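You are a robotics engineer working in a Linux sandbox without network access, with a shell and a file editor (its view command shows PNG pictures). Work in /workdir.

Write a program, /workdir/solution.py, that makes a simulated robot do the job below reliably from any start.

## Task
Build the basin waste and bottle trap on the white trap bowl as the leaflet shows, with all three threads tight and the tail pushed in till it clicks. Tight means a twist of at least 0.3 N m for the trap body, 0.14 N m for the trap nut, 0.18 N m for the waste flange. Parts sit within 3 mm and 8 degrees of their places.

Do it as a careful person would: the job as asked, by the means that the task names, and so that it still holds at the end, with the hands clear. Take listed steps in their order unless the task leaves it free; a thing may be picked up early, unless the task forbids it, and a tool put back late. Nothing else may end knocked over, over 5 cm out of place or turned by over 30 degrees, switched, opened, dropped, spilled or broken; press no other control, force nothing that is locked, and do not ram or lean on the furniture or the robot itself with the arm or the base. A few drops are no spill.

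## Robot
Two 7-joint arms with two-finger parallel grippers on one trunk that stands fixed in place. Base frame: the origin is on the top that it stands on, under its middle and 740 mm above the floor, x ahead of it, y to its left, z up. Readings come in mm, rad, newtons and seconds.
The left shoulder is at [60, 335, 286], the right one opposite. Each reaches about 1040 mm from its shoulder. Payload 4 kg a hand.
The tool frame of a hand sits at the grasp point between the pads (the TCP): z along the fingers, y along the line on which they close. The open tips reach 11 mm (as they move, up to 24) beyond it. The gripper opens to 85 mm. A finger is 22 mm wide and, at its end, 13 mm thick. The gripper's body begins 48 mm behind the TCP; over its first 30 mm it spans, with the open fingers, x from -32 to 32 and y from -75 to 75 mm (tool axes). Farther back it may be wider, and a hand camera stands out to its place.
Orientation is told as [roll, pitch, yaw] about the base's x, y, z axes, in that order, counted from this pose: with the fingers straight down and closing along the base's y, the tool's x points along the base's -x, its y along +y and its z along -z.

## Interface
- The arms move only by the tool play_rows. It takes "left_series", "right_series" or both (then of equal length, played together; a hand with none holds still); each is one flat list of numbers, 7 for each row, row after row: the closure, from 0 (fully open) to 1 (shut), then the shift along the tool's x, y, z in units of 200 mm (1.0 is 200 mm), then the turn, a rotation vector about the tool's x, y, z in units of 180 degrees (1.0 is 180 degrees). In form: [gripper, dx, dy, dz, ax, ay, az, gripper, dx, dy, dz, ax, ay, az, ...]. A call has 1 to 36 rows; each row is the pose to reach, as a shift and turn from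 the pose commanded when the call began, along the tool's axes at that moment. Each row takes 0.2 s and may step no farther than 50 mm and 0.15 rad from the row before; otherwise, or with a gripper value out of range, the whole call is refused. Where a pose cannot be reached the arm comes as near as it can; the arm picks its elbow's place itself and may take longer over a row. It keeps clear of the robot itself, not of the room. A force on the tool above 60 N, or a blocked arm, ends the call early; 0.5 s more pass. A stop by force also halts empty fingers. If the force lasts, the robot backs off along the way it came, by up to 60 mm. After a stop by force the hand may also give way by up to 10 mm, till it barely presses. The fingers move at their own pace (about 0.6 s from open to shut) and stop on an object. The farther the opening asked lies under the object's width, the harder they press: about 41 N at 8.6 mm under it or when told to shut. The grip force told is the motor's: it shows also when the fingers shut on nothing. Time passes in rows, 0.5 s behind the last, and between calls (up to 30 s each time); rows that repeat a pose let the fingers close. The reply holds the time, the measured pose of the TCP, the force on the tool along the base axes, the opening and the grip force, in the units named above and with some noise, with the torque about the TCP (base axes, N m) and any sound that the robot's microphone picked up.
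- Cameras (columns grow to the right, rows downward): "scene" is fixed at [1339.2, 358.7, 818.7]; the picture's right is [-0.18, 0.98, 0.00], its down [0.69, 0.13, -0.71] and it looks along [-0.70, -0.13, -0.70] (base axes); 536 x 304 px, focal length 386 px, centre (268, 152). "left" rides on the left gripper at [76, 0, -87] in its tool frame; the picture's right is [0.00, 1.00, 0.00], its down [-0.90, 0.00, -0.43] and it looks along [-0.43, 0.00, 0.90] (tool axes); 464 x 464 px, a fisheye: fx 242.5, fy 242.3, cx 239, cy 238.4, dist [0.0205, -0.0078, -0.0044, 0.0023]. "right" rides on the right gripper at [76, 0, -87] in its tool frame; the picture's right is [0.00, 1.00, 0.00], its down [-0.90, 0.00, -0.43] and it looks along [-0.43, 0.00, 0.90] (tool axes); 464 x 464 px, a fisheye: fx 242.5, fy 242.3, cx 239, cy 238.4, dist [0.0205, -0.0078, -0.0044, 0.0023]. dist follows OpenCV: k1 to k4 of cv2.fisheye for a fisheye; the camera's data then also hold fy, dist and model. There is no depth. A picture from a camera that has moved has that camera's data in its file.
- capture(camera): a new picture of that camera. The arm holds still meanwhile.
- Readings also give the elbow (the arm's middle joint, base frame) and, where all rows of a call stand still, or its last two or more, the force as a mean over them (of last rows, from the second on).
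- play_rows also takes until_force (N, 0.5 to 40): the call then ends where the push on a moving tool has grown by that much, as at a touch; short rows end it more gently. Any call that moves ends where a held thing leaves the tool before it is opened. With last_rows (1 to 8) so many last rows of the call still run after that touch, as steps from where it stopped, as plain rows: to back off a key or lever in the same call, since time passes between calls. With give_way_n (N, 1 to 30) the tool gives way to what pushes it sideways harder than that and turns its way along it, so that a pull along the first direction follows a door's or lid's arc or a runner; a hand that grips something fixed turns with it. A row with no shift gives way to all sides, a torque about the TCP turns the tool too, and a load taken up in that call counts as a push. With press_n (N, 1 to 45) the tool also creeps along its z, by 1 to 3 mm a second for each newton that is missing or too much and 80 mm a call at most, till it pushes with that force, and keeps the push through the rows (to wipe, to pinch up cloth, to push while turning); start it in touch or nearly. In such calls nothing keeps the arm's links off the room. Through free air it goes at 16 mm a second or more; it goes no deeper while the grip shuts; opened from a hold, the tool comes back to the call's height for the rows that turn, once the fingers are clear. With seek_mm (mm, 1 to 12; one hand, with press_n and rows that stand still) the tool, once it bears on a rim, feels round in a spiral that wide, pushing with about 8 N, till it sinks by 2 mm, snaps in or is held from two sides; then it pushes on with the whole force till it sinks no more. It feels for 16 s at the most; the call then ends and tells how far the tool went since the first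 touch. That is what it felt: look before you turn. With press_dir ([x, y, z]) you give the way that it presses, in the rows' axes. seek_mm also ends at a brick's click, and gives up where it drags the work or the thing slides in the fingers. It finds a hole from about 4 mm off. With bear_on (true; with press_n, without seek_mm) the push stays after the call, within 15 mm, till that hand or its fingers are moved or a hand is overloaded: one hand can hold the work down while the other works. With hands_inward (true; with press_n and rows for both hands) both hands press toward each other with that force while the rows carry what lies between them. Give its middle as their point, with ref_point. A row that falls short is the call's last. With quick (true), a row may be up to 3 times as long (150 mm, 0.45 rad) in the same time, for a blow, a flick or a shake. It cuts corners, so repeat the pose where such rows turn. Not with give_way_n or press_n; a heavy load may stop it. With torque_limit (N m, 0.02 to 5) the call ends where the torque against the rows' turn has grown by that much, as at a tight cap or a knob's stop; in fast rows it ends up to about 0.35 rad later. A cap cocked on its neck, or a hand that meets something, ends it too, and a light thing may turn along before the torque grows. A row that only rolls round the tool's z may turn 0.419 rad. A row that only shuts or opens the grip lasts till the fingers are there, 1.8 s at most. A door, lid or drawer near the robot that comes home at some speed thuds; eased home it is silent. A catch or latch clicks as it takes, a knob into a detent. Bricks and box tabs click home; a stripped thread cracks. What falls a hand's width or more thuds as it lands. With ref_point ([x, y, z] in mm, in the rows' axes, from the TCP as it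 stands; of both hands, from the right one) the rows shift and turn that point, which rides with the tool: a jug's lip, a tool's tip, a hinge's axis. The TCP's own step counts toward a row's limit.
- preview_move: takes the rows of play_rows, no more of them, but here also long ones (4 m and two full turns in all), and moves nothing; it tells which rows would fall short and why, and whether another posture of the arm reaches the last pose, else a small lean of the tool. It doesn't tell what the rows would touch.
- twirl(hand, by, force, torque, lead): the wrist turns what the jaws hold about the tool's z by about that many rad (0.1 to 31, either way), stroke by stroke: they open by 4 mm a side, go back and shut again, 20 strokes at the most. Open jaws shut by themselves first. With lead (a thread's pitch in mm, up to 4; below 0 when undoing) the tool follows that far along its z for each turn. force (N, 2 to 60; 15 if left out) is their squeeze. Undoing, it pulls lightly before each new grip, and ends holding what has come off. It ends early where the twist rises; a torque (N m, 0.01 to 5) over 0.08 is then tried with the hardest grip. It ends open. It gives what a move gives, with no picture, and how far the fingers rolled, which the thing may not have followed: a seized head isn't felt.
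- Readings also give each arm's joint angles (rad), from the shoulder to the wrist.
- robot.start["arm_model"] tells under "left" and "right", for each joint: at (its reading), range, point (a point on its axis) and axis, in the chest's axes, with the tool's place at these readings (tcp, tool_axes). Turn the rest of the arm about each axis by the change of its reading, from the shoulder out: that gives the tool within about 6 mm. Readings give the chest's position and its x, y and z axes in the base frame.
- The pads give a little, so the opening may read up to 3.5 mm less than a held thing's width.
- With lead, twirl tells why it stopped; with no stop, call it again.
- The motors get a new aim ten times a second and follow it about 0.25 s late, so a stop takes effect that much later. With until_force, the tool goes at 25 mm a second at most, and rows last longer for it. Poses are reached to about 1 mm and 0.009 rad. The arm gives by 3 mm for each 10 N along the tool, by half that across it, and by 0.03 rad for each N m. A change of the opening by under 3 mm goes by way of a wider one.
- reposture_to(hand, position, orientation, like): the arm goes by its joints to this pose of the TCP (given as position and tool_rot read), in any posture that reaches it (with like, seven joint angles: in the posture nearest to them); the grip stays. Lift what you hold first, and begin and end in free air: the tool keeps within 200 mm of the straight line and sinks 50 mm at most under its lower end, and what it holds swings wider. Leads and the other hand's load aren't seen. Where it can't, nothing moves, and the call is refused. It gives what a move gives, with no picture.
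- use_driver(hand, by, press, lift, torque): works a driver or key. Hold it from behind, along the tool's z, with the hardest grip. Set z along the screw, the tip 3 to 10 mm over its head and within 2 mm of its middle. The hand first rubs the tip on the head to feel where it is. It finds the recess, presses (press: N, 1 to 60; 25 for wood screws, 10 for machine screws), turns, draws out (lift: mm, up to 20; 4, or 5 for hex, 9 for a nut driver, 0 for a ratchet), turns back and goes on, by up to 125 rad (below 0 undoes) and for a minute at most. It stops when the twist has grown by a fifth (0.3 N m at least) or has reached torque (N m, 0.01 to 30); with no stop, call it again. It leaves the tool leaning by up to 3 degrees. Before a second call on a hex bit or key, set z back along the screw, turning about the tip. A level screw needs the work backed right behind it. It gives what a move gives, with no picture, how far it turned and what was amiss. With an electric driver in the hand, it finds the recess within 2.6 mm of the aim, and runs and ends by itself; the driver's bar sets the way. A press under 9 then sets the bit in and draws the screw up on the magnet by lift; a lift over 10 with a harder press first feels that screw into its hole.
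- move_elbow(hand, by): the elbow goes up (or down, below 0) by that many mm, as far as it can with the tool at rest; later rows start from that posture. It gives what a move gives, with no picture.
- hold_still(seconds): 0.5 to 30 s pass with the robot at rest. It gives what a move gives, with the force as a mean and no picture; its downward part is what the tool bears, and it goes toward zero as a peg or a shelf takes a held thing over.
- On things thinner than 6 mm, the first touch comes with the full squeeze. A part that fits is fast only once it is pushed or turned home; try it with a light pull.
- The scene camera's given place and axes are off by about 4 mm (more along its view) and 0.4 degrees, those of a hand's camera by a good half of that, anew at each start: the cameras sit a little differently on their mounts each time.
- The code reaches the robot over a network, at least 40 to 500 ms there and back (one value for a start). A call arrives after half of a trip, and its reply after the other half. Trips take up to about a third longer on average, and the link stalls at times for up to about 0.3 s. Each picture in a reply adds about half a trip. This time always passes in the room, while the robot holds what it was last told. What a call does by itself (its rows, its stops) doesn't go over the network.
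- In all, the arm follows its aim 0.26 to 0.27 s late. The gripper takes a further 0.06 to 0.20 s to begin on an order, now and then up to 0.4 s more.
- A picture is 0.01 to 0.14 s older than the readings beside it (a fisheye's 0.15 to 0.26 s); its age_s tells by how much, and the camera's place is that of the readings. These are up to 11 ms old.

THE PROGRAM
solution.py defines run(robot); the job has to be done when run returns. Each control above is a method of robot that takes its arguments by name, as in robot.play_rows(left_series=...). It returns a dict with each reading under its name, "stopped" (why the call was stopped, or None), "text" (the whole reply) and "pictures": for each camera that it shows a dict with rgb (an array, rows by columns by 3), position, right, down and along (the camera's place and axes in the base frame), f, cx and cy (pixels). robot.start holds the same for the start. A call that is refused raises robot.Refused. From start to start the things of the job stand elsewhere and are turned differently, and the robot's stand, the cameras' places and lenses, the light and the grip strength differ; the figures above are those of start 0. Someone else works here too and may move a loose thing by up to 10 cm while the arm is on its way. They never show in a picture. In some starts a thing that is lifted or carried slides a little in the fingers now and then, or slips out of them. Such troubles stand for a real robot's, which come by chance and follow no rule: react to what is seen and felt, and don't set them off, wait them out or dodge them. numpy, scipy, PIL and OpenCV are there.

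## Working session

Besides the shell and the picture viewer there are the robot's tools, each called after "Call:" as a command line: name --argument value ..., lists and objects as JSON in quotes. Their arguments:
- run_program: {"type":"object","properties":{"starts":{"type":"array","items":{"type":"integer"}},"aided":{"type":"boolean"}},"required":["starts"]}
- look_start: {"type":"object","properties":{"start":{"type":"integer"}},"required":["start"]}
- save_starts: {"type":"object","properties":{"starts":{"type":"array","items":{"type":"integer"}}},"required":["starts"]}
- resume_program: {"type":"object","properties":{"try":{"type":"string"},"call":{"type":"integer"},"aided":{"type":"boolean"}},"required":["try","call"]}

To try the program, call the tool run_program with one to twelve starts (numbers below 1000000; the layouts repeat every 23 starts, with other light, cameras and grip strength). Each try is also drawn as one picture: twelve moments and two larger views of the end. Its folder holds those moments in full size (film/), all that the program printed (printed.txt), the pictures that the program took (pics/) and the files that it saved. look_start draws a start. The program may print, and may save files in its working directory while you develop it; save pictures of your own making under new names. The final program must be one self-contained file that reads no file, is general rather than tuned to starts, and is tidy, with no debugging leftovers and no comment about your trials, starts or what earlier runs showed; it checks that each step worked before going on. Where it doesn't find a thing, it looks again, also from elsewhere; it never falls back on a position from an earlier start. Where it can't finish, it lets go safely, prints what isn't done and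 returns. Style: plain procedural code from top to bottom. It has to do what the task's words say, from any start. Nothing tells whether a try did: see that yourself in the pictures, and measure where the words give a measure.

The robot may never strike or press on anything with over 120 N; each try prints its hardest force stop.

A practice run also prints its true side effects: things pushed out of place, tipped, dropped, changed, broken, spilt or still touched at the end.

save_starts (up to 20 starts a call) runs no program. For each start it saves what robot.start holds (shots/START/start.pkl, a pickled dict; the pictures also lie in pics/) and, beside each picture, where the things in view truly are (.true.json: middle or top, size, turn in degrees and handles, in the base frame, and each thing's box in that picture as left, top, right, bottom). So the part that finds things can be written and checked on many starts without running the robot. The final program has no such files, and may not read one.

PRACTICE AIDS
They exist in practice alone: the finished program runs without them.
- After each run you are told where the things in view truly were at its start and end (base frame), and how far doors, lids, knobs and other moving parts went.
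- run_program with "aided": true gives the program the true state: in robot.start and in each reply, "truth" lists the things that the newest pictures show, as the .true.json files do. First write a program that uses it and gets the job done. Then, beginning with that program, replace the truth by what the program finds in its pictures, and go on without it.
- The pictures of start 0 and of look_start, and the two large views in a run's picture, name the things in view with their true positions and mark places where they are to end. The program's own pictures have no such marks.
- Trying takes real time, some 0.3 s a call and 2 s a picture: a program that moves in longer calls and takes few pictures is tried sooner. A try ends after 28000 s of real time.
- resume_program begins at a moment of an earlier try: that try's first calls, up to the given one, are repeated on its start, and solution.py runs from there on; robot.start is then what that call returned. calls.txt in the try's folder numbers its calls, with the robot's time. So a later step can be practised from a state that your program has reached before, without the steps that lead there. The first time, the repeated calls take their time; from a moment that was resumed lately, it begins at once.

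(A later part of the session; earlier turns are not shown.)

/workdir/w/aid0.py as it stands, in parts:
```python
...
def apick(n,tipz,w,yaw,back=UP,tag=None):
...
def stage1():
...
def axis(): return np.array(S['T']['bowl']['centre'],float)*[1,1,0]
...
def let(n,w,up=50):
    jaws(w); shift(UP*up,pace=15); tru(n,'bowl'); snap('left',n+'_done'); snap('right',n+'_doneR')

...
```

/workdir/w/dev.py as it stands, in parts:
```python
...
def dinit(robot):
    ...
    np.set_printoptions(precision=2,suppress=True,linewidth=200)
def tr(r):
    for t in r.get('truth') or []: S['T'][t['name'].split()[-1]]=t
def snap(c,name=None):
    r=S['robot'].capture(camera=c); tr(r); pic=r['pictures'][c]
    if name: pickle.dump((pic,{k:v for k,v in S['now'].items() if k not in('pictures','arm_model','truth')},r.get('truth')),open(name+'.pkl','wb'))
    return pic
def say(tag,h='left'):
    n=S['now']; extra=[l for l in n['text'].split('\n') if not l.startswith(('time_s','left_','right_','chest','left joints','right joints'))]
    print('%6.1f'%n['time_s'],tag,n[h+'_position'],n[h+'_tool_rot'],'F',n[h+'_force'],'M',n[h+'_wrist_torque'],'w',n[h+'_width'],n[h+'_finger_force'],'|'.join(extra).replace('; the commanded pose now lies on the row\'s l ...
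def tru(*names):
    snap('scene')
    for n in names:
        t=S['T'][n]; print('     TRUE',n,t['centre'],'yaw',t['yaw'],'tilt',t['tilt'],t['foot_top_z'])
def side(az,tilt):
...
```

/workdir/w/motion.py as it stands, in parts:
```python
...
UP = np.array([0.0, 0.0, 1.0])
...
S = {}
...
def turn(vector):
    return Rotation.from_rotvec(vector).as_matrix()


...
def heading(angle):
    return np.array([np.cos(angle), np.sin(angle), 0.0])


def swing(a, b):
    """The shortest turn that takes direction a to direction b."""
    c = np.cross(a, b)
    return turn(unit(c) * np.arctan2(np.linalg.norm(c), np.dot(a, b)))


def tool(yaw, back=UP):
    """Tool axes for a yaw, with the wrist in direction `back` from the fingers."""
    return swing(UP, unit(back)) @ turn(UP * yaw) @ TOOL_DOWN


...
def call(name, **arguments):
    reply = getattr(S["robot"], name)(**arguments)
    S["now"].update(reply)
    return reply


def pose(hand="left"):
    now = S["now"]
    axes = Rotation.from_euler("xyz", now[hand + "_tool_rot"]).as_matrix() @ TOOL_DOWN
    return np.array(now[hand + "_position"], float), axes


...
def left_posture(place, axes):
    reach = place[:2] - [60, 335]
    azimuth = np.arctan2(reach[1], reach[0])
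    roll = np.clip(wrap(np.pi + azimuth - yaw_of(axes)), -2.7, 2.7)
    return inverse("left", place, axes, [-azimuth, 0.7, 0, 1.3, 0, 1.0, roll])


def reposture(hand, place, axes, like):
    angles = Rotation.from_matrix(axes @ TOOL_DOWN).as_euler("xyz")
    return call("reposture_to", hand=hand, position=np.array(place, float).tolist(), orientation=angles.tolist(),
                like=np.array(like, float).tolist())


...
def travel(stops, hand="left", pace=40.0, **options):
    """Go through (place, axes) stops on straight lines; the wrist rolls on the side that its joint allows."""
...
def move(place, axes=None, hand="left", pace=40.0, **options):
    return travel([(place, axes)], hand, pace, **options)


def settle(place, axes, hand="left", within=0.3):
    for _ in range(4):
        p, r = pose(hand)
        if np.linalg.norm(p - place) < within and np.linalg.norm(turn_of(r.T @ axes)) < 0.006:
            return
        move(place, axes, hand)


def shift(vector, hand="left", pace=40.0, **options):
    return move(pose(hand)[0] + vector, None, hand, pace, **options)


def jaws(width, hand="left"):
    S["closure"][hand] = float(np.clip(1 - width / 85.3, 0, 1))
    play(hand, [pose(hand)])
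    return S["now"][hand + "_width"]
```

```bash
cd /workdir && python3 - <<'E'
s=open('w/dev.py').read()
s=s.replace("    print('%6.1f'%n['time_s'],tag","    log('%6.1f'%n['time_s'],tag").replace("t=S['T'][n]; print('     TRUE'","t=S['T'][n]; log('     TRUE'")
s=s.replace("def tr(r):","def log(*a):\n    with open('log.txt','a') as f: print(*a,file=f)\ndef tr(r):")
open('w/dev.py','w').write(s)
E
cat > w/aid.py <<'E'
GR=dict(bowl=(25,55),seal=(.3,55),tube=(68,28),body=(64,43),washer=(2.5,38),nut=(6,52),tail=(69,52),gasket=(.3,53),flange=(10,58),basket=(28,8),cover=(14,46))
def tcen(n): return np.array(S['T'][n]['centre'],float)-(n=='body')*11*heading(np.radians(S['T'][n]['yaw']))
def bestyaw(n,w):
    c=tcen(n); az=np.arctan2(c[1]-335,c[0]-60); best=None
    for y in az+np.pi+np.radians(np.arange(-100,101,10)):
        d=99
        for s in(-1,1):
            for rr,zz in((w/2+16,0),(60,45),(72,60)):
                f=c+heading(y+np.pi/2)*s*rr
                for m,t in S['T'].items():
                    if m!=n and m in GR and t['foot_top_z'][1]>S['T'][n]['foot_top_z'][0]+GR[n][0]+zz: d=min(d,np.linalg.norm((f-t['centre'])[:2])-t['size'][0]/2)
                b=S['T'].get('board')
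                if zz==0 and b and S['T'][n]['foot_top_z'][0]+GR[n][0]<15:
                    l=np.abs((f-b['centre'])@turn(UP*np.radians(b['yaw'])))[:2]-[165,117.5]; d=min(d,l.max())
        sc=min(d,35)-abs(y-az-np.pi)
        if best is None or sc>best[0]: best=(sc,y)
    return best[1]
def comfort():
    q=np.array(S['now']['left_joint angles']); p,R=pose(); az=np.arctan2(p[1]-335,p[0]-60); R=tool(az+np.pi); log('joints',q); reposture('left',p,R,left_posture(p,R)); say('comfort')
def bpick(n):
    snap('scene'); tip,w=GR[n]; c=tcen(n); az=np.arctan2(c[1]-335,c[0]-60); y=bestyaw(n,w); z=S['T'][n]['foot_top_z'][0]+tip
    for t in np.arange(0,0.9,0.05):
        back=UP*np.cos(t)-heading(az)*np.sin(t); R=tool(y,back)
        if left_posture(c+UP*110,R) is not None and left_posture(c,R) is not None: break
    log('pick',n,'tilt',t,'yaw',y)
    g=apick(n,z,w,y,back); tru(n)
    foot=c*[1,1,0]+UP*(z-tip)
    S['held']=(R.T@(foot-g),R.T@UP,y)
def cplace(n,z0,z1,force=5,yaw=YB):
    off,ax,y=S['held']; R=tool(yaw); R=swing(R@ax,UP)@R; p=pose()[0]; A=axis()-R@off; H=max(A[2]+z0+25,150-(R@off)[2])
    travel([([p[0],p[1],H],None),([*A[:2],H],R),(A+UP*z0,R)]); settle(A+UP*z0,R); say(n+' above'); snap('left',n+'_above'); snap('right',n+'_aboveR')
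    move(A+UP*z1,R,pace=2,until_force=force); say(n+' in z=%.1f'%(pose()[0]-A)[2]); snap('right',n+'_inR'); tru(n,'bowl')
def screw(n,torque,lead=2):
    for k in range(3):
        r=call('twirl',hand='left',by=25,force=20,lead=lead,torque=torque); say(n+' twirl'); log('       R',S['now']['right_force'],S['now']['right_wrist_torque'])
        if 'rose' in r['text']: break
    tru(n,'bowl','body',*(['tail'] if n=='flange' else []))
    jaws(0); say(n+' regrip')
    for k in range(5):
        r=call('play_rows',left_series=[1,0,0,0,0,0,.02/np.pi]*5); log('   turn',r['left_tool_rot'][2],r['left_wrist_torque'][2],r['right_wrist_torque'][2],r['left_force'],r['stopped'])
        if abs(r['left_wrist_torque'][2])>torque: break
    jaws(GR[n][1]+20); shift(UP*70); tru(n); snap('left',n+'_done'); snap('right',n+'_doneR'); comfort(); snap('left',n+'_done2')
def run(robot):
    dinit(robot); p=pose()[0]
    travel([([p[0],p[1],max(p[2],330)],None),([480,330,330],None)]); p=np.array([480,330,300.]); R=tool(np.pi); reposture('left',p,R,left_posture(p,R)); snap('left')
    move([620,380,230]); say('fast')
    for k in range(4): call('hold_still',seconds=.5); say('  hold')
    snap('left')
    bpick('bowl'); off,ax,y=S['held']; R=pose()[1]; az=np.arctan2(pose()[0][1]-335,pose()[0][0]-60); R2=turn(UP*(np.radians(-41)-az))@R; g=B-R2@off
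    travel([(pose()[0]*[1,1,0]+UP*180,R),([600,350,200],R),(g+UP*150,R2),(g+UP*8,R2)]); move(g-UP*3,R2,pace=2,until_force=4); say('bowl down')
    jaws(85); shift(-R2[:,2]*90); stage1()
    bpick('seal'); cplace('seal',66,47); let('seal',70)
    bpick('tube'); cplace('tube',66,2); let('tube',50)
    bpick('body'); cplace('body',100,48,yaw=np.radians(260)); screw('body',.38)
    bpick('washer'); cplace('washer',134,116); let('washer',50)
    bpick('nut'); cplace('nut',138,115,yaw=np.radians(260)); screw('nut',.2); tru('washer')
    bpick('tail'); cplace('tail',144,90,force=6); 
    for k in range(3):
        shift(-UP*25,pace=2,until_force=12); say('push'); tru('tail')
        if abs(S['now']['left_force'][2])>25: break
    let('tail',72)
    top=S['T']['tail']['foot_top_z'][1]
    bpick('gasket'); cplace('gasket',top+6,top-8); let('gasket',70)
    bpick('flange'); cplace('flange',top+6,top-14); screw('flange',.26,lead=1.5); tru('gasket','tail')
    top=S['T']['flange']['foot_top_z'][1]
    bpick('basket'); cplace('basket',top+6,top-25); let('basket',30)
    top=S['T']['basket']['foot_top_z'][1]
    bpick('cover'); cplace('cover',top+6,top-22); let('cover',70)
    jaws(85,'right'); shift(-pose('right')[1][:,2]*80,'right'); tru(*GR); snap('right','endR')
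E
cat w/motion.py w/dev.py w/aid0.py w/aid.py > solution.py
```

```text
(no output)
```

Call:
run_program --starts '[6,7,8,9]' --aided true

```text
start 6: the program ran to its end; ended at 649 s after 348 calls; force stops 0; side effects: none; picture: runs/017_start6/film.png
truly, at the start (base frame, mm): trap bowl middle [690.0, 254.0, 30.0], turned -146.0 degrees; bowl seal middle [520.0, 216.0, 26.0], turned 45.0 degrees; dip tube middle [408.0, 316.0, 69.0], turned 45.0 degrees; compression washer middle [506.0, 428.0, 19.0], turned -142.0 degrees; basin gasket middle [639.0, 335.0, 27.0], turned 45.0 degrees; hair basket middle [789.0, 392.0, 21.0], turned 65.0 degrees; waste cover middle [497.0, 345.0, 27.0], turned 119.0 degrees; trap body middle [687.0, 521.0, 39.0], turned 41.0 degrees; trap nut middle [541.0, 122.0, 11.0], turned -108.0 degrees; waste tail middle [576.0, 484.0, 64.0], turned 45.0 degrees; waste flange middle [399.0, 187.0, 9.0], turned 92.0 degrees; trap leaflet middle [413.0, 552.0, 133.0], turned 43.0 degrees; trap kit board middle [550.0, 356.0, 16.0], turned 45.0 degrees
truly, at the end (base frame, mm): trap bowl middle [409.0, 31.0, 30.0], turned -179.0 degrees; bowl seal middle [408.0, 30.0, 48.0], turned 49.0 degrees; basin gasket middle [409.0, 31.0, 177.0], turned 31.0 degrees; hair basket middle [409.0, 30.0, 187.0], turned 52.0 degrees; waste cover middle [410.0, 30.0, 206.0], turned 108.0 degrees; trap body middle [408.0, 42.0, 89.0], turned 94.0 degrees; trap nut middle [409.0, 31.0, 128.0], turned 15.0 degrees; waste tail middle [409.0, 31.0, 138.0], turned 15.0 degrees; waste flange middle [409.0, 31.0, 177.0], turned 45.0 degrees; clip pack middle [281.0, 16.0, 9.0], turned 49.0 degrees; olive pack middle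 [203.0, 94.0, 9.0], turned 49.0 degrees; trap kit board middle [550.0, 356.0, 16.0], turned 45.0 degrees
[-0.04  1.17 -0.24  1.25  2.32 -1.65 -0.7 ]

start 7: the program ran to its end; ended at 707 s after 368 calls; force stops 0; side effects: none; picture: runs/017_start7/film.png
truly, at the start (base frame, mm): trap bowl middle [805.0, 610.0, 30.0], turned -43.0 degrees; bowl seal middle [517.0, 227.0, 26.0], turned 44.0 degrees; dip tube middle [408.0, 330.0, 69.0], turned 44.0 degrees; compression washer middle [680.0, 504.0, 5.0], turned -126.0 degrees; basin gasket middle [639.0, 343.0, 27.0], turned 44.0 degrees; hair basket middle [755.0, 446.0, 21.0], turned -46.0 degrees; waste cover middle [717.0, 308.0, 13.0], turned 148.0 degrees; trap body middle [479.0, 398.0, 53.0], turned 44.0 degrees; trap nut middle [369.0, 247.0, 11.0], turned 71.0 degrees; waste tail middle [579.0, 495.0, 64.0], turned 44.0 degrees; waste flange middle [552.0, 159.0, 9.0], turned -41.0 degrees; trap leaflet middle [488.0, 651.0, 133.0], turned 44.0 degrees; trap kit board middle [550.0, 366.0, 16.0], turned 44.0 degrees
truly, at the end (base frame, mm): trap bowl middle [411.0, 29.0, 30.0], turned -106.0 degrees; bowl seal middle [411.0, 30.0, 48.0], turned 47.0 degrees; basin gasket middle [411.0, 29.0, 177.0], turned 32.0 degrees; waste cover middle [412.0, 28.0, 206.0], turned 176.0 degrees; trap body middle [409.0, 40.0, 89.0], turned 105.0 degrees; trap nut middle [411.0, 29.0, 128.0], turned 118.0 degrees; waste tail middle [411.0, 29.0, 138.0], turned 14.0 degrees; waste flange middle [411.0, 29.0, 177.0], turned -26.0 degrees; clip pack middle [281.0, 16.0, 9.0], turned 49.0 degrees; olive pack middle [203.0, 94.0, 9.0], turned 49.0 degrees; trap kit board middle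 [550.0, 366.0, 16.0], turned 44.0 degrees
[-0.04  1.17 -0.24  1.24  2.32 -1.66 -0.71]

start 8: the program crashed; ended at 97 s after 36 calls; force stops 0; side effects: none; picture: runs/017_start8/film.png
truly, at the start (base frame, mm): trap bowl middle [658.0, 573.0, 30.0], turned -135.0 degrees; bowl seal middle [520.0, 216.0, 26.0], turned 45.0 degrees; dip tube middle [408.0, 316.0, 69.0], turned 45.0 degrees; compression washer middle [422.0, 384.0, 19.0], turned -142.0 degrees; basin gasket middle [639.0, 335.0, 27.0], turned 45.0 degrees; hair basket middle [798.0, 461.0, 21.0], turned -98.0 degrees; waste cover middle [501.0, 451.0, 27.0], turned -52.0 degrees; trap body middle [542.0, 113.0, 39.0], turned -40.0 degrees; trap nut middle [355.0, 255.0, 11.0], turned -6.0 degrees; waste tail middle [576.0, 484.0, 64.0], turned 45.0 degrees; waste flange middle [767.0, 331.0, 9.0], turned 97.0 degrees; trap leaflet middle [465.0, 654.0, 133.0], turned 45.0 degrees; trap kit board middle [550.0, 356.0, 16.0], turned 45.0 degrees
truly, at the end (base frame, mm): trap bowl middle [659.0, 569.0, 30.0], turned -136.0 degrees; bowl seal middle [520.0, 216.0, 26.0], turned 45.0 degrees; dip tube middle [408.0, 316.0, 69.0], turned 45.0 degrees; compression washer middle [422.0, 384.0, 19.0], turned -142.0 degrees; basin gasket middle [639.0, 335.0, 27.0], turned 45.0 degrees; hair basket middle [798.0, 461.0, 21.0], turned -98.0 degrees; waste cover middle [501.0, 451.0, 27.0], turned -52.0 degrees; trap body middle [542.0, 113.0, 39.0], turned -40.0 degrees; trap nut middle [355.0, 255.0, 11.0], turned -6.0 degrees; waste tail middle [576.0, 484.0, 64.0], turned 45.0 degrees; waste flange middle [767.0, 331.0, 9.0], turned 97.0 degrees; clip pack middle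 [281.0, 16.0, 9.0], turned 49.0 degrees; olive pack middle [203.0, 94.0, 9.0], turned 49.0 degrees; trap kit board middle [550.0, 356.0, 16.0], turned 45.0 degrees
None
Traceback (most recent call last):
  File "solution.py", line 285, in run
    jaws(85); shift(-R2[:,2]*90); stage1()
                                  ~~~~~~^^
  File "solution.py", line 217, in stage1
    reposture('right',p,Rr,q); say('right rep','right')
    ~~~~~~~~~^^^^^^^^^^^^^^^^
  File "solution.py", line 101, in reposture
    return call("reposture_to", hand=hand, position=np.array(place, float).tolist(), orientation=angles.tolist(),
  File "solution.py", line 52, in call
    reply = getattr(S["robot"], name)(**arguments)
Refused: like must be a list of 7 entries

start 9: the program ran to its end; ended at 652 s after 363 calls; force stops 0; side effects: none; picture: runs/017_start9/film.png
truly, at the start (base frame, mm): trap bowl middle [767.0, 472.0, 30.0], turned -172.0 degrees; bowl seal middle [520.0, 216.0, 26.0], turned 45.0 degrees; dip tube middle [408.0, 316.0, 69.0], turned 45.0 degrees; compression washer middle [328.0, 317.0, 5.0], turned -4.0 degrees; basin gasket middle [639.0, 335.0, 27.0], turned 45.0 degrees; hair basket middle [427.0, 201.0, 21.0], turned -180.0 degrees; waste cover middle [755.0, 337.0, 13.0], turned 74.0 degrees; trap body middle [507.0, 428.0, 53.0], turned -77.0 degrees; trap nut middle [596.0, 168.0, 11.0], turned -105.0 degrees; waste tail middle [576.0, 484.0, 64.0], turned 45.0 degrees; waste flange middle [706.0, 597.0, 9.0], turned 19.0 degrees; trap leaflet middle [505.0, 734.0, 133.0], turned 42.0 degrees; trap kit board middle [550.0, 356.0, 16.0], turned 45.0 degrees
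truly, at the end (base frame, mm): trap bowl middle [412.0, 30.0, 30.0], turned 134.0 degrees; bowl seal middle [412.0, 30.0, 48.0], turned 48.0 degrees; compression washer middle [328.0, 317.0, 5.0], turned -4.0 degrees; basin gasket middle [412.0, 30.0, 177.0], turned 34.0 degrees; hair basket middle [412.0, 30.0, 187.0], turned -169.0 degrees; waste cover middle [412.0, 30.0, 206.0], turned 103.0 degrees; trap body middle [422.0, 26.0, 89.0], turned -22.0 degrees; trap nut middle [412.0, 30.0, 128.0], turned 3.0 degrees; waste tail middle [412.0, 30.0, 138.0], turned 19.0 degrees; waste flange middle [412.0, 30.0, 177.0], turned -26.0 degrees; clip pack middle [281.0, 16.0, 9.0], turned 49.0 degrees; olive pack middle [203.0, 94.0, 9.0], turned 49.0 degrees; trap kit board middle [550.0, 356.0, 16.0], turned 45.0 degrees
[-0.04  1.17 -0.24  1.24  2.32 -1.65 -0.71]
```

```bash
cd /workdir; cut -c1-330 runs/017_start6/log.txt | grep -v -E " (down|lifted|above) " | sed -e 's/, /,/g'
```

```text
  14.4 fast [620.7,380.0,230.2] [-0.001,-0.004,-3.14] F [0.3,-0.4,0.3] M [0.0,0.0,0.01] w 85.4 0.0 
  15.5   hold [620.5,379.8,229.8] [-0.001,-0.002,-3.14] F [0.1,-0.2,0.0] M [0.03,0.01,0.02] w 85.4 0.1 
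  16.7   hold [620.5,379.8,229.9] [-0.001,-0.002,-3.14] F [-0.6,0.5,-0.8] M [0.01,0.01,0.03] w 85.4 0.1 
  17.8   hold [620.5,379.8,229.9] [-0.001,-0.002,-3.14] F [0.1,0.0,0.7] M [0.01,-0.02,0.05] w 85.4 0.1 
  18.9   hold [620.5,379.8,229.9] [-0.001,-0.002,-3.14] F [-0.3,-0.6,-0.3] M [-0.02,0.01,-0.01] w 85.4 0.1 
pick bowl tilt 0.0 yaw 3.013722735029793
  27.5 bowl shut [689.9,253.2,44.8] [0.005,0.0,3.02] F [-0.6,0.2,-0.7] M [0.02,-0.02,-0.01] w 55.7 39.4 
     TRUE bowl [690.0,253.0,55.0] yaw -146.0 tilt 0 [25.0,85.0]
     TRUE bowl [409.0,31.0,30.0] yaw -179.0 tilt 0 [0.0,60.0]
  53.1 right rep [467.4,-43.7,157.5] [0.012,1.342,-0.897] F [0.5,-0.1,-0.1] M [0.01,-0.02,-0.01] w 85.3 0.1 
  55.5 right low [455.0,-29.0,43.4] [-0.012,1.346,-0.922] F [0.4,-0.7,-0.6] M [0.0,0.0,-0.01] w 85.3 0.0 
  59.4 right in [413.0,25.0,27.2] [0.016,1.34,-0.885] F [0.1,-0.3,-0.2] M [0.01,0.04,-0.01] w 85.3 0.1 
  61.2 right shut [413.2,24.9,27.2] [0.016,1.34,-0.885] F [-0.2,0.0,0.3] M [-0.01,0.0,-0.02] w 55.6 39.5 
     TRUE bowl [408.0,31.0,30.0] yaw -179.0 tilt 0 [0.0,60.0]
  63.3 over [408.5,28.9,129.4] [0.004,-0.002,2.969] F [-0.9,0.0,-0.2] M [-0.01,-0.04,0.03] w 84.4 0.0 
  66.5 over [411.4,30.4,130.9] [0.003,0.002,-1.743] F [0.5,-0.9,0.4] M [0.02,-0.03,0.0] w 84.7 0.0 
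pick seal tilt 0.0 yaw 2.888446739700381
  78.8 seal shut [520.0,215.0,45.6] [0.004,-0.004,2.888] F [0.0,-1.7,2.7] M [-0.11,0.06,-0.02] w 55.6 40.0 
     TRUE seal [520.0,216.0,51.0] yaw 45.0 tilt 2 [47.0,54.0]
  90.8 seal in z=47.5 [407.8,30.6,67.9] [0.002,0.002,2.966] F [0.8,0.3,1.9] M [-0.07,0.01,-0.01] w 55.6 40.2 
     TRUE seal [408.0,31.0,49.0] yaw 49.0 tilt 2 [46.0,52.0]
     TRUE bowl [408.0,31.0,30.0] yaw -179.0 tilt 0 [0.0,60.0]
     TRUE seal [408.0,31.0,48.0] yaw 49.0 tilt 0 [46.0,50.0]
     TRUE bowl [408.0,31.0,30.0] yaw -179.0 tilt 0 [0.0,60.0]
pick tube tilt 0.0 yaw 3.087049105876483
 105.1 tube shut [408.3,316.2,115.3] [0.005,0.0,3.087] F [-0.3,-0.3,-0.2] M [-0.03,0.01,-0.03] w 28.6 39.8 
     TRUE tube [408.0,316.0,94.0] yaw 45.0 tilt 0 [49.0,139.0]
 118.7 tube in z=4.0 [408.1,30.8,95.7] [-0.005,0.0,2.967] F [0.2,0.2,0.3] M [0.01,-0.02,-0.01] w 28.6 39.8 stopped in row 33 (left hand): touch
     TRUE tube [408.0,31.0,49.0] yaw 38.0 tilt 0 [4.0,94.0]
     TRUE bowl [408.0,31.0,30.0] yaw -179.0 tilt 0 [0.0,60.0]
     TRUE tube [408.0,31.0,49.0] yaw 38.0 tilt 0 [4.0,94.0]
     TRUE bowl [408.0,31.0,30.0] yaw -179.0 tilt 0 [0.0,60.0]
pick body tilt 0.0 yaw 3.422896932657252
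 132.0 body shut [678.9,513.5,86.3] [0.005,-0.005,-2.855] F [0.3,0.9,-0.1] M [0.01,0.01,-0.01] w 43.2 40.0 
     TRUE body [687.0,521.0,64.0] yaw 41.0 tilt 0 [25.0,103.0]
 145.1 body in z=56.2 [408.3,30.4,142.3] [0.001,0.002,-1.747] F [0.4,0.3,-0.2] M [-0.16,-0.05,0.05] w 43.2 39.4 stopped in row 26 (left hand): touch
     TRUE body [405.0,41.0,95.0] yaw 105.0 tilt 0 [56.0,134.0]
     TRUE bowl [408.0,31.0,30.0] yaw -179.0 tilt 0 [0.0,60.0]
 212.8 body twirl [408.1,31.1,137.3] [-0.006,-0.012,-0.874] F [0.8,-0.5,0.0] M [0.0,-0.03,0.01] w 64.7 0.0 fingers rolled: 17.977|strokes: 6
       R [-0.4,0.5,0.9] [-0.04,0.01,-0.02]
 236.7 body twirl [408.8,31.6,137.5] [0.016,0.014,2.309] F [-0.1,0.3,-0.6] M [0.0,0.03,-0.01] w 64.7 0.3 fingers rolled: 0.716|strokes: 2|stopped: the twist at the wrist rose to the torque asked for
       R [-0.5,-0.4,0.1] [-0.03,-0.02,0.01]
     TRUE body [407.0,42.0,89.0] yaw 98.0 tilt 0 [50.0,128.0]
     TRUE bowl [408.0,31.0,30.0] yaw -179.0 tilt 0 [0.0,60.0]
     TRUE body [407.0,42.0,89.0] yaw 98.0 tilt 0 [50.0,128.0]
 238.7 body regrip [408.5,31.2,137.6] [0.016,0.015,2.309] F [0.7,-0.1,-0.4] M [0.24,-0.12,0.01] w 43.5 39.4 
   turn 2.299 0.29 -0.27 [-0.5,0.6,0.0] None
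   turn 2.288 0.55 -0.51 [0.2,0.0,0.5] None
     TRUE body [407.0,42.0,89.0] yaw 98.0 tilt 0 [50.0,128.0]
joints [ 0.5   0.46 -0.28  1.62  0.12  1.07  0.06]
 246.4 comfort [408.8,31.4,207.9] [0.0,-0.002,2.424] F [0.4,0.8,-0.7] M [0.0,0.01,-0.01] w 62.7 0.0 
pick washer tilt 0.0 yaw 3.695785868526576
 258.4 washer shut [506.9,428.6,38.8] [0.0,-0.002,-2.583] F [0.3,0.5,-0.4] M [0.02,-0.02,-0.02] w 38.8 39.0 
     TRUE washer [507.0,429.0,45.0] yaw -142.0 tilt 2 [40.0,51.0]
 270.3 washer in z=125.5 [408.3,30.4,150.7] [0.0,0.003,2.969] F [0.4,0.1,0.0] M [0.03,-0.04,0.02] w 38.8 39.6 stopped in row 7 (left hand): touch
     TRUE washer [408.0,30.0,132.0] yaw 176.0 tilt 2 [127.0,137.0]
     TRUE bowl [408.0,31.0,30.0] yaw -179.0 tilt 0 [0.0,60.0]
     TRUE washer [408.0,31.0,129.0] yaw 175.0 tilt 0 [125.0,134.0]
     TRUE bowl [408.0,31.0,30.0] yaw -179.0 tilt 0 [0.0,60.0]
pick nut tilt 0.0 yaw 2.37565356331265
 284.9 nut shut [540.4,121.5,26.9] [-0.001,-0.005,2.375] F [1.0,-0.2,-0.5] M [-0.03,-0.02,-0.01] w 52.1 39.7 
     TRUE nut [541.0,122.0,35.0] yaw -108.0 tilt 0 [24.0,46.0]
 298.8 nut in z=123.2 [408.4,30.9,149.8] [0.0,-0.002,-1.745] F [1.2,-0.3,0.5] M [-0.03,0.07,0.01] w 52.1 39.7 stopped in row 11 (left hand): touch
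     TRUE nut [408.0,31.0,134.0] yaw 16.0 tilt 0 [123.0,144.0]
     TRUE bowl [408.0,31.0,30.0] yaw -179.0 tilt 0 [0.0,60.0]
 364.3 nut twirl [408.8,30.6,145.1] [-0.011,-0.003,-0.867] F [-0.3,0.5,0.3] M [0.02,0.02,0.01] w 65.4 0.0 fingers rolled: 17.977|strokes: 6
       R [-0.5,0.8,-0.4] [-0.03,0.03,-0.01]
 387.3 nut twirl [408.7,30.8,145.3] [0.01,-0.009,2.574] F [0.1,-0.6,0.3] M [0.03,-0.03,0.02] w 66.1 0.1 fingers rolled: 0.541|strokes: 2|stopped: the twist at the wrist rose to the torque asked for
       R [-0.3,0.6,0.0] [0.04,0.05,0.03]
     TRUE nut [408.0,31.0,128.0] yaw 22.0 tilt 0 [117.0,138.0]
     TRUE bowl [408.0,31.0,30.0] yaw -179.0 tilt 0 [0.0,60.0]
     TRUE body [407.0,42.0,89.0] yaw 98.0 tilt 0 [50.0,128.0]
 389.1 nut regrip [408.7,30.8,145.5] [0.01,-0.009,2.574] F [-0.8,0.3,-0.1] M [0.0,-0.05,0.03] w 53.1 39.6 
   turn 2.56 0.2 -0.24 [-0.6,0.9,1.6] None
   turn 2.539 0.14 -0.15 [1.4,-1.5,-0.3] None
   turn 2.515 0.21 -0.27 [-1.3,1.0,2.8] None
     TRUE nut [408.0,31.0,128.0] yaw 19.0 tilt 0 [117.0,138.0]
joints [ 0.59  0.45 -0.15  1.59  0.06  1.11 -0.14]
 398.4 comfort [409.4,30.4,215.2] [0.002,0.0,2.428] F [-0.3,-0.1,0.2] M [-0.01,0.03,0.01] w 72.2 0.0 
     TRUE washer [408.0,31.0,129.0] yaw 175.0 tilt 0 [125.0,134.0]
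pick tail tilt 0.0 yaw 3.422705604405581
 407.3 tail shut [575.9,483.7,113.0] [-0.007,0.0,-2.861] F [0.5,-0.3,0.1] M [-0.01,0.03,-0.01] w 52.1 39.8 
     TRUE tail [576.0,484.0,90.0] yaw 45.0 tilt 0 [49.0,130.0]
 420.0 tail in z=131.2 [408.4,30.9,220.8] [0.005,0.004,2.973] F [-0.3,-0.7,-0.1] M [-0.01,0.06,0.0] w 52.1 39.7 stopped in row 9 (left hand): touch
     TRUE tail [409.0,30.0,172.0] yaw 19.0 tilt 1 [132.0,213.0]
     TRUE bowl [408.0,31.0,30.0] yaw -179.0 tilt 0 [0.0,60.0]
 423.8 push [408.2,31.3,195.4] [0.005,0.004,2.973] F [-0.7,0.2,0.0] M [0.03,0.01,0.04] w 52.1 40.0 
     TRUE tail [409.0,31.0,147.0] yaw 19.0 tilt 1 [106.0,188.0]
 426.5 push [408.5,30.8,187.0] [-0.003,0.005,2.971] F [-0.3,-0.4,-0.2] M [-0.01,-0.03,-0.01] w 52.1 39.7 heard: snap|stopped in row 9 (left hand): touch
     TRUE tail [409.0,31.0,138.0] yaw 20.0 tilt 0 [98.0,179.0]
 428.4 push [409.0,30.8,187.0] [0.0,0.002,2.97] F [-0.1,-0.6,0.3] M [-0.03,-0.04,0.01] w 52.1 39.5 stopped in row 5 (left hand): touch
     TRUE tail [409.0,31.0,139.0] yaw 20.0 tilt 0 [98.0,179.0]
     TRUE tail [409.0,31.0,138.0] yaw 20.0 tilt 0 [98.0,179.0]
     TRUE bowl [409.0,31.0,30.0] yaw -179.0 tilt 0 [0.0,60.0]
pick gasket tilt 0.0 yaw 3.141592653589793
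 444.0 gasket shut [638.3,335.1,45.5] [0.0,0.0,-3.14] F [-0.7,0.0,0.1] M [0.01,0.01,0.03] w 52.9 39.6 
     TRUE gasket [639.0,335.0,52.0] yaw 45.0 tilt 0 [49.0,55.0]
 456.3 gasket in z=173.9 [409.0,30.8,194.6] [0.003,-0.002,2.969] F [-0.3,-0.4,0.2] M [0.02,0.04,0.01] w 52.9 39.7 stopped in row 7 (left hand): touch
     TRUE gasket [409.0,31.0,177.0] yaw 35.0 tilt 0 [174.0,180.0]
     TRUE bowl [409.0,31.0,30.0] yaw -179.0 tilt 0 [0.0,60.0]
     TRUE gasket [409.0,31.0,177.0] yaw 35.0 tilt 0 [174.0,179.0]
     TRUE bowl [409.0,31.0,30.0] yaw -179.0 tilt 0 [0.0,60.0]
pick flange tilt 0.0 yaw 3.4280879064436296
 470.9 flange shut [398.5,187.4,29.2] [0.002,0.002,-2.85] F [-0.3,-0.2,-0.2] M [0.01,-0.03,0.01] w 58.9 40.2 
     TRUE flange [399.0,188.0,35.0] yaw 92.0 tilt 1 [25.0,44.0]
 482.1 flange in z=172.6 [409.1,31.0,202.0] [0.005,0.0,2.964] F [-0.7,0.2,0.0] M [0.01,-0.01,0.01] w 58.9 39.5 stopped in row 10 (left hand): touch
     TRUE flange [410.0,31.0,182.0] yaw 65.0 tilt 0 [172.0,191.0]
     TRUE bowl [409.0,31.0,30.0] yaw -179.0 tilt 0 [0.0,60.0]
 546.8 flange twirl [408.5,32.0,199.8] [-0.017,-0.01,-1.22] F [-0.3,-0.1,0.7] M [-0.04,-0.03,-0.05] w 73.0 0.1 fingers rolled: 16.755|strokes: 6
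       R [-0.4,0.3,0.0] [0.05,-0.11,0.03]
 572.3 flange twirl [410.1,32.1,200.5] [-0.003,0.012,0.621] F [0.1,-0.3,-0.2] M [0.01,0.01,0.01] w 72.7 0.1 fingers rolled: 2.077|strokes: 3|stopped: the twist at the wrist rose to the torque asked for
       R [-0.8,0.1,0.3] [0.02,0.01,0.07]
     TRUE flange [409.0,31.0,177.0] yaw 45.0 tilt 0 [168.0,186.0]
     TRUE bowl [409.0,31.0,30.0] yaw -179.0 tilt 0 [0.0,60.0]
     TRUE body [408.0,42.0,89.0] yaw 94.0 tilt 0 [50.0,128.0]
     TRUE tail [409.0,31.0,138.0] yaw 15.0 tilt 0 [98.0,179.0]
 574.3 flange regrip [410.1,32.1,200.7] [-0.003,0.012,0.621] F [-0.4,0.0,0.3] M [-0.01,0.0,0.02] w 58.9 39.4 
   turn 0.611 0.47 -0.42 [0.0,0.9,0.4] None
     TRUE flange [409.0,31.0,177.0] yaw 45.0 tilt 0 [168.0,186.0]
joints [ 0.24  0.48 -0.7   1.47  0.3   1.3   1.57]
 584.5 comfort [409.9,32.5,271.3] [0.002,0.002,2.431] F [-0.2,0.0,-0.1] M [-0.02,0.02,0.02] w 78.1 0.1 
     TRUE gasket [409.0,31.0,177.0] yaw 31.0 tilt 0 [174.0,179.0]
     TRUE tail [409.0,31.0,138.0] yaw 15.0 tilt 0 [98.0,179.0]
pick basket tilt 0.1 yaw 3.219623197435948
 597.7 basket shut [786.4,392.3,52.1] [0.007,0.105,-3.061] F [-0.7,0.4,-0.2] M [0.0,0.01,0.03] w 8.8 40.0 
     TRUE basket [789.0,392.0,46.0] yaw 65.0 tilt 0 [25.0,67.0]
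 613.9 basket in z=166.2 [406.1,31.5,218.2] [-0.002,0.098,2.967] F [-0.2,-0.9,0.5] M [-0.01,0.03,0.02] w 8.8 39.9 stopped in row 16 (left hand): touch
     TRUE basket [409.0,31.0,187.0] yaw 51.0 tilt 0 [166.0,208.0]
     TRUE bowl [409.0,31.0,30.0] yaw -179.0 tilt 0 [0.0,60.0]
     TRUE basket [409.0,31.0,187.0] yaw 51.0 tilt 0 [166.0,208.0]
     TRUE bowl [409.0,31.0,30.0] yaw -179.0 tilt 0 [0.0,60.0]
pick cover tilt 0.0 yaw 3.1644719557962167
 629.5 cover shut [496.4,344.8,49.8] [0.0,0.0,-3.117] F [0.2,-0.1,1.0] M [0.0,0.07,0.0] w 46.8 39.9 
     TRUE cover [497.0,345.0,52.0] yaw 119.0 tilt 1 [39.0,65.0]
 642.5 cover in z=193.2 [409.5,30.5,228.8] [-0.002,0.003,2.964] F [-1.0,0.3,0.9] M [0.0,0.04,-0.01] w 46.8 39.1 stopped in row 14 (left hand): touch
     TRUE cover [410.0,30.0,206.0] yaw 108.0 tilt 1 [193.0,219.0]
     TRUE bowl [409.0,31.0,30.0] yaw -179.0 tilt 0 [0.0,60.0]
     TRUE cover [410.0,30.0,206.0] yaw 108.0 tilt 0 [193.0,219.0]
     TRUE bowl [409.0,31.0,30.0] yaw -179.0 tilt 0 [0.0,60.0]
     TRUE bowl [409.0,31.0,30.0] yaw -179.0 tilt 0 [0.0,60.0]
     TRUE seal [408.0,30.0,48.0] yaw 49.0 tilt 0 [46.0,50.0]
     TRUE tube [408.0,31.0,49.0] yaw 38.0 tilt 0 [4.0,94.0]
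     TRUE body [408.0,42.0,89.0] yaw 94.0 tilt 0 [50.0,128.0]
     TRUE washer [409.0,30.0,130.0] yaw 175.0 tilt 0 [125.0,134.0]
     TRUE nut [409.0,31.0,128.0] yaw 15.0 tilt 0 [117.0,138.0]
     TRUE tail [409.0,31.0,138.0] yaw 15.0 tilt 0 [98.0,179.0]
     TRUE gasket [409.0,31.0,177.0] yaw 31.0 tilt 0 [174.0,179.0]
     TRUE flange [409.0,31.0,177.0] yaw 45.0 tilt 0 [168.0,186.0]
     TRUE basket [409.0,30.0,187.0] yaw 52.0 tilt 0 [166.0,208.0]
     TRUE cover [410.0,30.0,206.0] yaw 108.0 tilt 0 [193.0,219.0]
```

```bash
cd /workdir
head -14 runs/017_start8/log.txt | cut -c1-300 | sed -e 's/, /,/g' | tail -9; for s in 7 9; do echo == $s; grep -E "in z=|twirl|turn |push|washer (down|shut|lifted)|pick washer" runs/017_start$s/log.txt | sed -e 's/, /,/g' -e 's/\[[^]]*\] \[[^]]*\] F/F/' -e 's/stopped in row//; s/the twist at the wrist//; s/(left hand)//'| cut -c1-200; done; grep TRUE runs/017_start7/log.txt | tail -11
```

```text
  18.9   hold [620.4,378.4,229.7] [-0.004,-0.003,-3.14] F [0.3,-0.1,-0.7] M [0.01,0.02,0.03] w 85.4 0.3 
  20.1   hold [620.3,378.4,229.7] [-0.004,-0.003,-3.14] F [0.7,-0.6,0.4] M [-0.04,0.0,-0.01] w 85.4 0.0 
pick bowl tilt 0.0 yaw 3.5203679302963353
  31.3 bowl down [657.8,572.9,45.7] [0.003,0.0,-2.763] F [-0.4,0.7,-0.4] M [-0.02,0.01,-0.02] w 77.4 0.1 
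  33.0 bowl shut [657.6,572.8,45.4] [0.003,0.0,-2.763] F [0.3,-0.3,0.4] M [0.0,-0.02,0.02] w 54.8 43.2 
  34.9 bowl lifted [658.8,571.9,71.6] [0.003,0.0,-2.763] F [-0.2,-0.4,-1.4] M [-0.02,-0.02,-0.02] w 54.8 43.7 
     TRUE bowl [659.0,572.0,56.0] yaw -135.0 tilt 0 [26.0,86.0]
  91.2 bowl down [411.7,31.1,41.3] [0.003,-0.003,2.43] F [0.6,0.8,0.4] M [0.01,0.02,0.02] w 0.0 35.0 
     TRUE bowl [659.0,569.0,30.0] yaw -136.0 tilt 0 [0.0,60.0]
== 7
 100.0 seal in z=47.4 F [1.5,-1.2,0.8] M [-0.02,-0.02,0.01] w 56.2 31.8 
 134.5 tube in z=3.4 F [-1.8,-0.2,4.6] M [0.05,0.04,-0.02] w 28.9 31.8 
 168.2 body in z=57.1 F [0.4,0.0,1.3] M [-0.02,-0.05,0.04] w 43.5 31.8  24 : touch
 235.6 body twirl F [0.6,-0.3,-0.4] M [-0.02,0.01,0.02] w 65.5 0.0 fingers rolled: 17.977|strokes: 6
 259.6 body twirl F [-0.2,-0.1,-1.0] M [0.0,-0.02,-0.01] w 66.1 0.0 fingers rolled: 0.716|strokes: 2|stopped:  rose to the torque asked for
   turn 2.328 0.19 -0.14 [-1.0,-1.4,0.5] None
   turn 2.314 0.23 -0.18 [-0.8,0.2,0.5] None
   turn 2.295 0.62 -0.65 [0.1,0.4,-0.2] None
pick washer tilt 0.0 yaw 3.9313069968331087
 285.4 washer down F [0.0,-0.5,-0.2] M [0.03,-0.01,-0.02] w 59.6 0.1 
 286.8 washer shut F [0.2,0.8,-0.1] M [0.01,0.0,0.01] w 38.7 31.6 
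 288.6 washer lifted F [0.3,-0.3,0.0] M [-0.02,0.01,-0.02] w 38.7 31.9 
 300.4 washer in z=125.5 F [-0.1,0.3,0.1] M [-0.01,0.0,0.01] w 38.6 31.6  7 : touch
 330.8 nut in z=122.2 F [0.9,-0.2,0.4] M [-0.01,0.04,0.01] w 52.7 31.4  11 : touch
 396.9 nut twirl F [0.3,0.2,-0.1] M [0.0,0.0,0.01] w 66.9 0.0 fingers rolled: 17.977|strokes: 6
 420.6 nut twirl F [0.0,-0.5,0.9] M [0.0,0.0,0.0] w 66.4 0.0 fingers rolled: 0.541|strokes: 2|stopped:  rose to the torque asked for
   turn 2.548 0.2 -0.24 [0.7,0.4,0.8] None
   turn 2.527 0.14 -0.18 [0.0,-0.6,0.0] None
   turn 2.505 0.25 -0.24 [-0.4,1.5,1.8] None
 463.3 tail in z=97.8 F [0.3,-0.1,0.1] M [-0.09,0.01,-0.04] w 52.8 31.3 heard: snap| 26 : touch
 465.8 push F [0.6,-0.1,0.1] M [-0.02,-0.07,-0.05] w 52.8 31.1  6 : touch
 467.9 push F [0.6,-1.8,0.0] M [-0.11,0.01,0.04] w 52.8 31.7  6 : touch
 470.1 push F [0.4,-0.5,0.6] M [-0.09,0.0,-0.03] w 52.8 31.4  6 : touch
 500.8 gasket in z=174.4 F [0.1,-0.6,1.1] M [0.06,-0.01,0.01] w 53.4 31.7  7 : touch
 530.0 flange in z=172.9 F [-0.5,-0.9,0.4] M [0.07,-0.05,0.03] w 58.5 30.3  9 : touch
 594.9 flange twirl F [-0.5,0.3,-0.3] M [0.01,0.0,-0.01] w 72.7 0.0 fingers rolled: 16.755|strokes: 6
 620.5 flange twirl F [-0.3,0.0,-0.4] M [0.01,-0.01,-0.02] w 72.7 0.0 fingers rolled: 2.059|strokes: 3|stopped:  rose to the torque asked for
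   turn 0.623 0.39 -0.4 [-0.5,-0.8,1.0] None
 666.0 basket in z=165.2 F [-1.1,0.3,0.1] M [0.04,-0.01,-0.01] w 9.1 32.0  16 : touch
 699.5 cover in z=192.5 F [0.5,0.5,0.1] M [0.0,0.01,0.04] w 47.7 30.5  15 : touch
== 9
  91.4 seal in z=47.3 F [0.4,-0.4,-0.3] M [0.0,-0.02,-0.03] w 56.0 44.4 
 119.6 tube in z=3.4 F [0.7,0.3,3.0] M [-0.02,-0.04,0.0] w 28.6 44.5 
 148.5 body in z=55.8 F [1.3,0.8,0.3] M [-0.01,0.15,-0.03] w 42.7 44.7  25 : touch
 215.4 body twirl F [0.1,-0.2,0.7] M [-0.01,0.02,-0.01] w 64.2 0.1 fingers rolled: 17.977|strokes: 6
 239.3 body twirl F [0.4,-0.1,0.3] M [0.0,0.02,-0.03] w 64.2 0.1 fingers rolled: 0.716|strokes: 2|stopped:  rose to the torque asked for
   turn 2.334 0.02 0.04 [0.1,0.5,0.5] None
   turn 2.321 0.38 -0.4 [-0.6,-0.1,-0.2] None
   turn 2.304 0.51 -0.52 [0.1,0.3,0.2] None
pick washer tilt 0.8500000000000001 yaw 3.074529195154124
 260.1 washer down F [-0.4,0.2,-0.6] M [-0.04,-0.02,0.0] w 59.7 0.0 left hand out of reach,approached as far as the arm can: row 1 (row 1: joint 4 at its end (1 is at the shoulder); short by 5.0 mm an
 261.5 washer shut F [0.5,0.0,0.1] M [0.0,0.03,-0.01] w 0.3 35.6 hardest press of base,trunk or arm so far: 46 N
 263.4 washer lifted F [-0.3,-0.2,-0.6] M [0.01,-0.02,-0.02] w 0.3 36.1 the left upper arm leant on something,up to 57 N|hardest press of base,trunk or arm so far: 55 N|stops so far: 1| 3 : the arm wa
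 272.2 washer in z=125.3 F [0.6,-0.4,0.0] M [0.02,0.03,0.02] w 0.3 36.1 hardest press of base,trunk or arm so far: 55 N|stops so far: 1| 8 : touch
 299.6 nut in z=122.5 F [0.9,-0.3,0.5] M [0.04,0.07,-0.03] w 53.0 44.4 hardest press of base,trunk or arm so far: 55 N|stops so far: 1| 11 : touch
 364.3 nut twirl F [-0.2,-0.3,-0.7] M [-0.03,0.0,0.01] w 65.9 0.1 hardest press of base,trunk or arm so far: 55 N|stops so far: 1|fingers rolled: 17.279|strokes: 6
 387.8 nut twirl F [-0.4,0.0,-0.7] M [-0.01,-0.03,-0.03] w 66.7 0.0 hardest press of base,trunk or arm so far: 55 N|stops so far: 1|fingers rolled: 1.239|strokes: 3|stopped:  rose to the torque asked 
   turn 1.44 0.23 -0.28 [0.4,0.9,0.5] None
 428.2 tail in z=99.0 F [-0.4,1.2,-0.7] M [0.24,-0.06,0.01] w 52.5 44.6 heard: snap|hardest press of base,trunk or arm so far: 55 N|stops so far: 1| 26 : touch
 430.1 push F [-1.0,0.3,0.8] M [0.29,-0.13,0.02] w 52.5 45.1 hardest press of base,trunk or arm so far: 55 N|stops so far: 1| 5 : touch
 432.0 push F [-0.6,0.8,0.5] M [0.19,-0.13,-0.08] w 52.5 44.5 hardest press of base,trunk or arm so far: 55 N|stops so far: 1| 6 : touch
 433.7 push F [-0.8,0.9,0.5] M [0.18,-0.13,0.11] w 52.5 44.8 hardest press of base,trunk or arm so far: 55 N|stops so far: 1| 5 : touch
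 459.2 gasket in z=173.6 F [-0.6,0.0,0.4] M [-0.01,-0.03,0.0] w 52.7 44.8 hardest press of base,trunk or arm so far: 55 N|stops so far: 1| 7 : touch
 490.6 flange in z=171.3 F [-1.3,-0.6,1.3] M [-0.02,0.01,-0.01] w 58.6 44.8 hardest press of base,trunk or arm so far: 55 N|stops so far: 1| 11 : touch
 555.9 flange twirl F [0.2,-0.4,-1.2] M [-0.02,0.02,-0.01] w 72.4 0.0 hardest press of base,trunk or arm so far: 55 N|stops so far: 1|fingers rolled: 16.755|strokes: 6
 581.4 flange twirl F [-0.2,0.4,-0.6] M [0.01,-0.01,-0.01] w 72.8 0.1 hardest press of base,trunk or arm so far: 55 N|stops so far: 1|fingers rolled: 2.077|strokes: 3|stopped:  rose to the torque aske
   turn 0.648 0.14 -0.09 [-0.9,0.1,-0.5] None
   turn 0.63 0.43 -0.45 [-0.5,0.3,0.1] None
 616.8 basket in z=166.1 F [0.4,0.4,0.5] M [-0.03,0.0,-0.01] w 9.1 44.9 hardest press of base,trunk or arm so far: 55 N|stops so far: 1| 16 : touch
 646.1 cover in z=192.5 F [0.7,0.1,0.1] M [0.0,-0.02,0.01] w 47.2 45.0 hardest press of base,trunk or arm so far: 55 N|stops so far: 1| 14 : touch
     TRUE bowl [411.0, 29.0, 30.0] yaw -106.0 tilt 0 [0.0, 60.0]
     TRUE seal [411.0, 30.0, 48.0] yaw 47.0 tilt 0 [46.0, 50.0]
     TRUE tube [411.0, 30.0, 49.0] yaw 35.0 tilt 0 [4.0, 94.0]
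     TRUE body [409.0, 40.0, 89.0] yaw 105.0 tilt 0 [50.0, 128.0]
     TRUE washer [411.0, 29.0, 129.0] yaw 167.0 tilt 0 [125.0, 134.0]
     TRUE nut [411.0, 29.0, 128.0] yaw 118.0 tilt 0 [117.0, 138.0]
     TRUE tail [411.0, 29.0, 138.0] yaw 14.0 tilt 0 [98.0, 179.0]
     TRUE gasket [411.0, 30.0, 177.0] yaw 31.0 tilt 0 [174.0, 179.0]
     TRUE flange [411.0, 29.0, 177.0] yaw -26.0 tilt 0 [168.0, 186.0]
     TRUE basket [412.0, 29.0, 187.0] yaw -64.0 tilt 0 [166.0, 208.0]
     TRUE cover [412.0, 28.0, 206.0] yaw 176.0 tilt 0 [193.0, 218.0]
```

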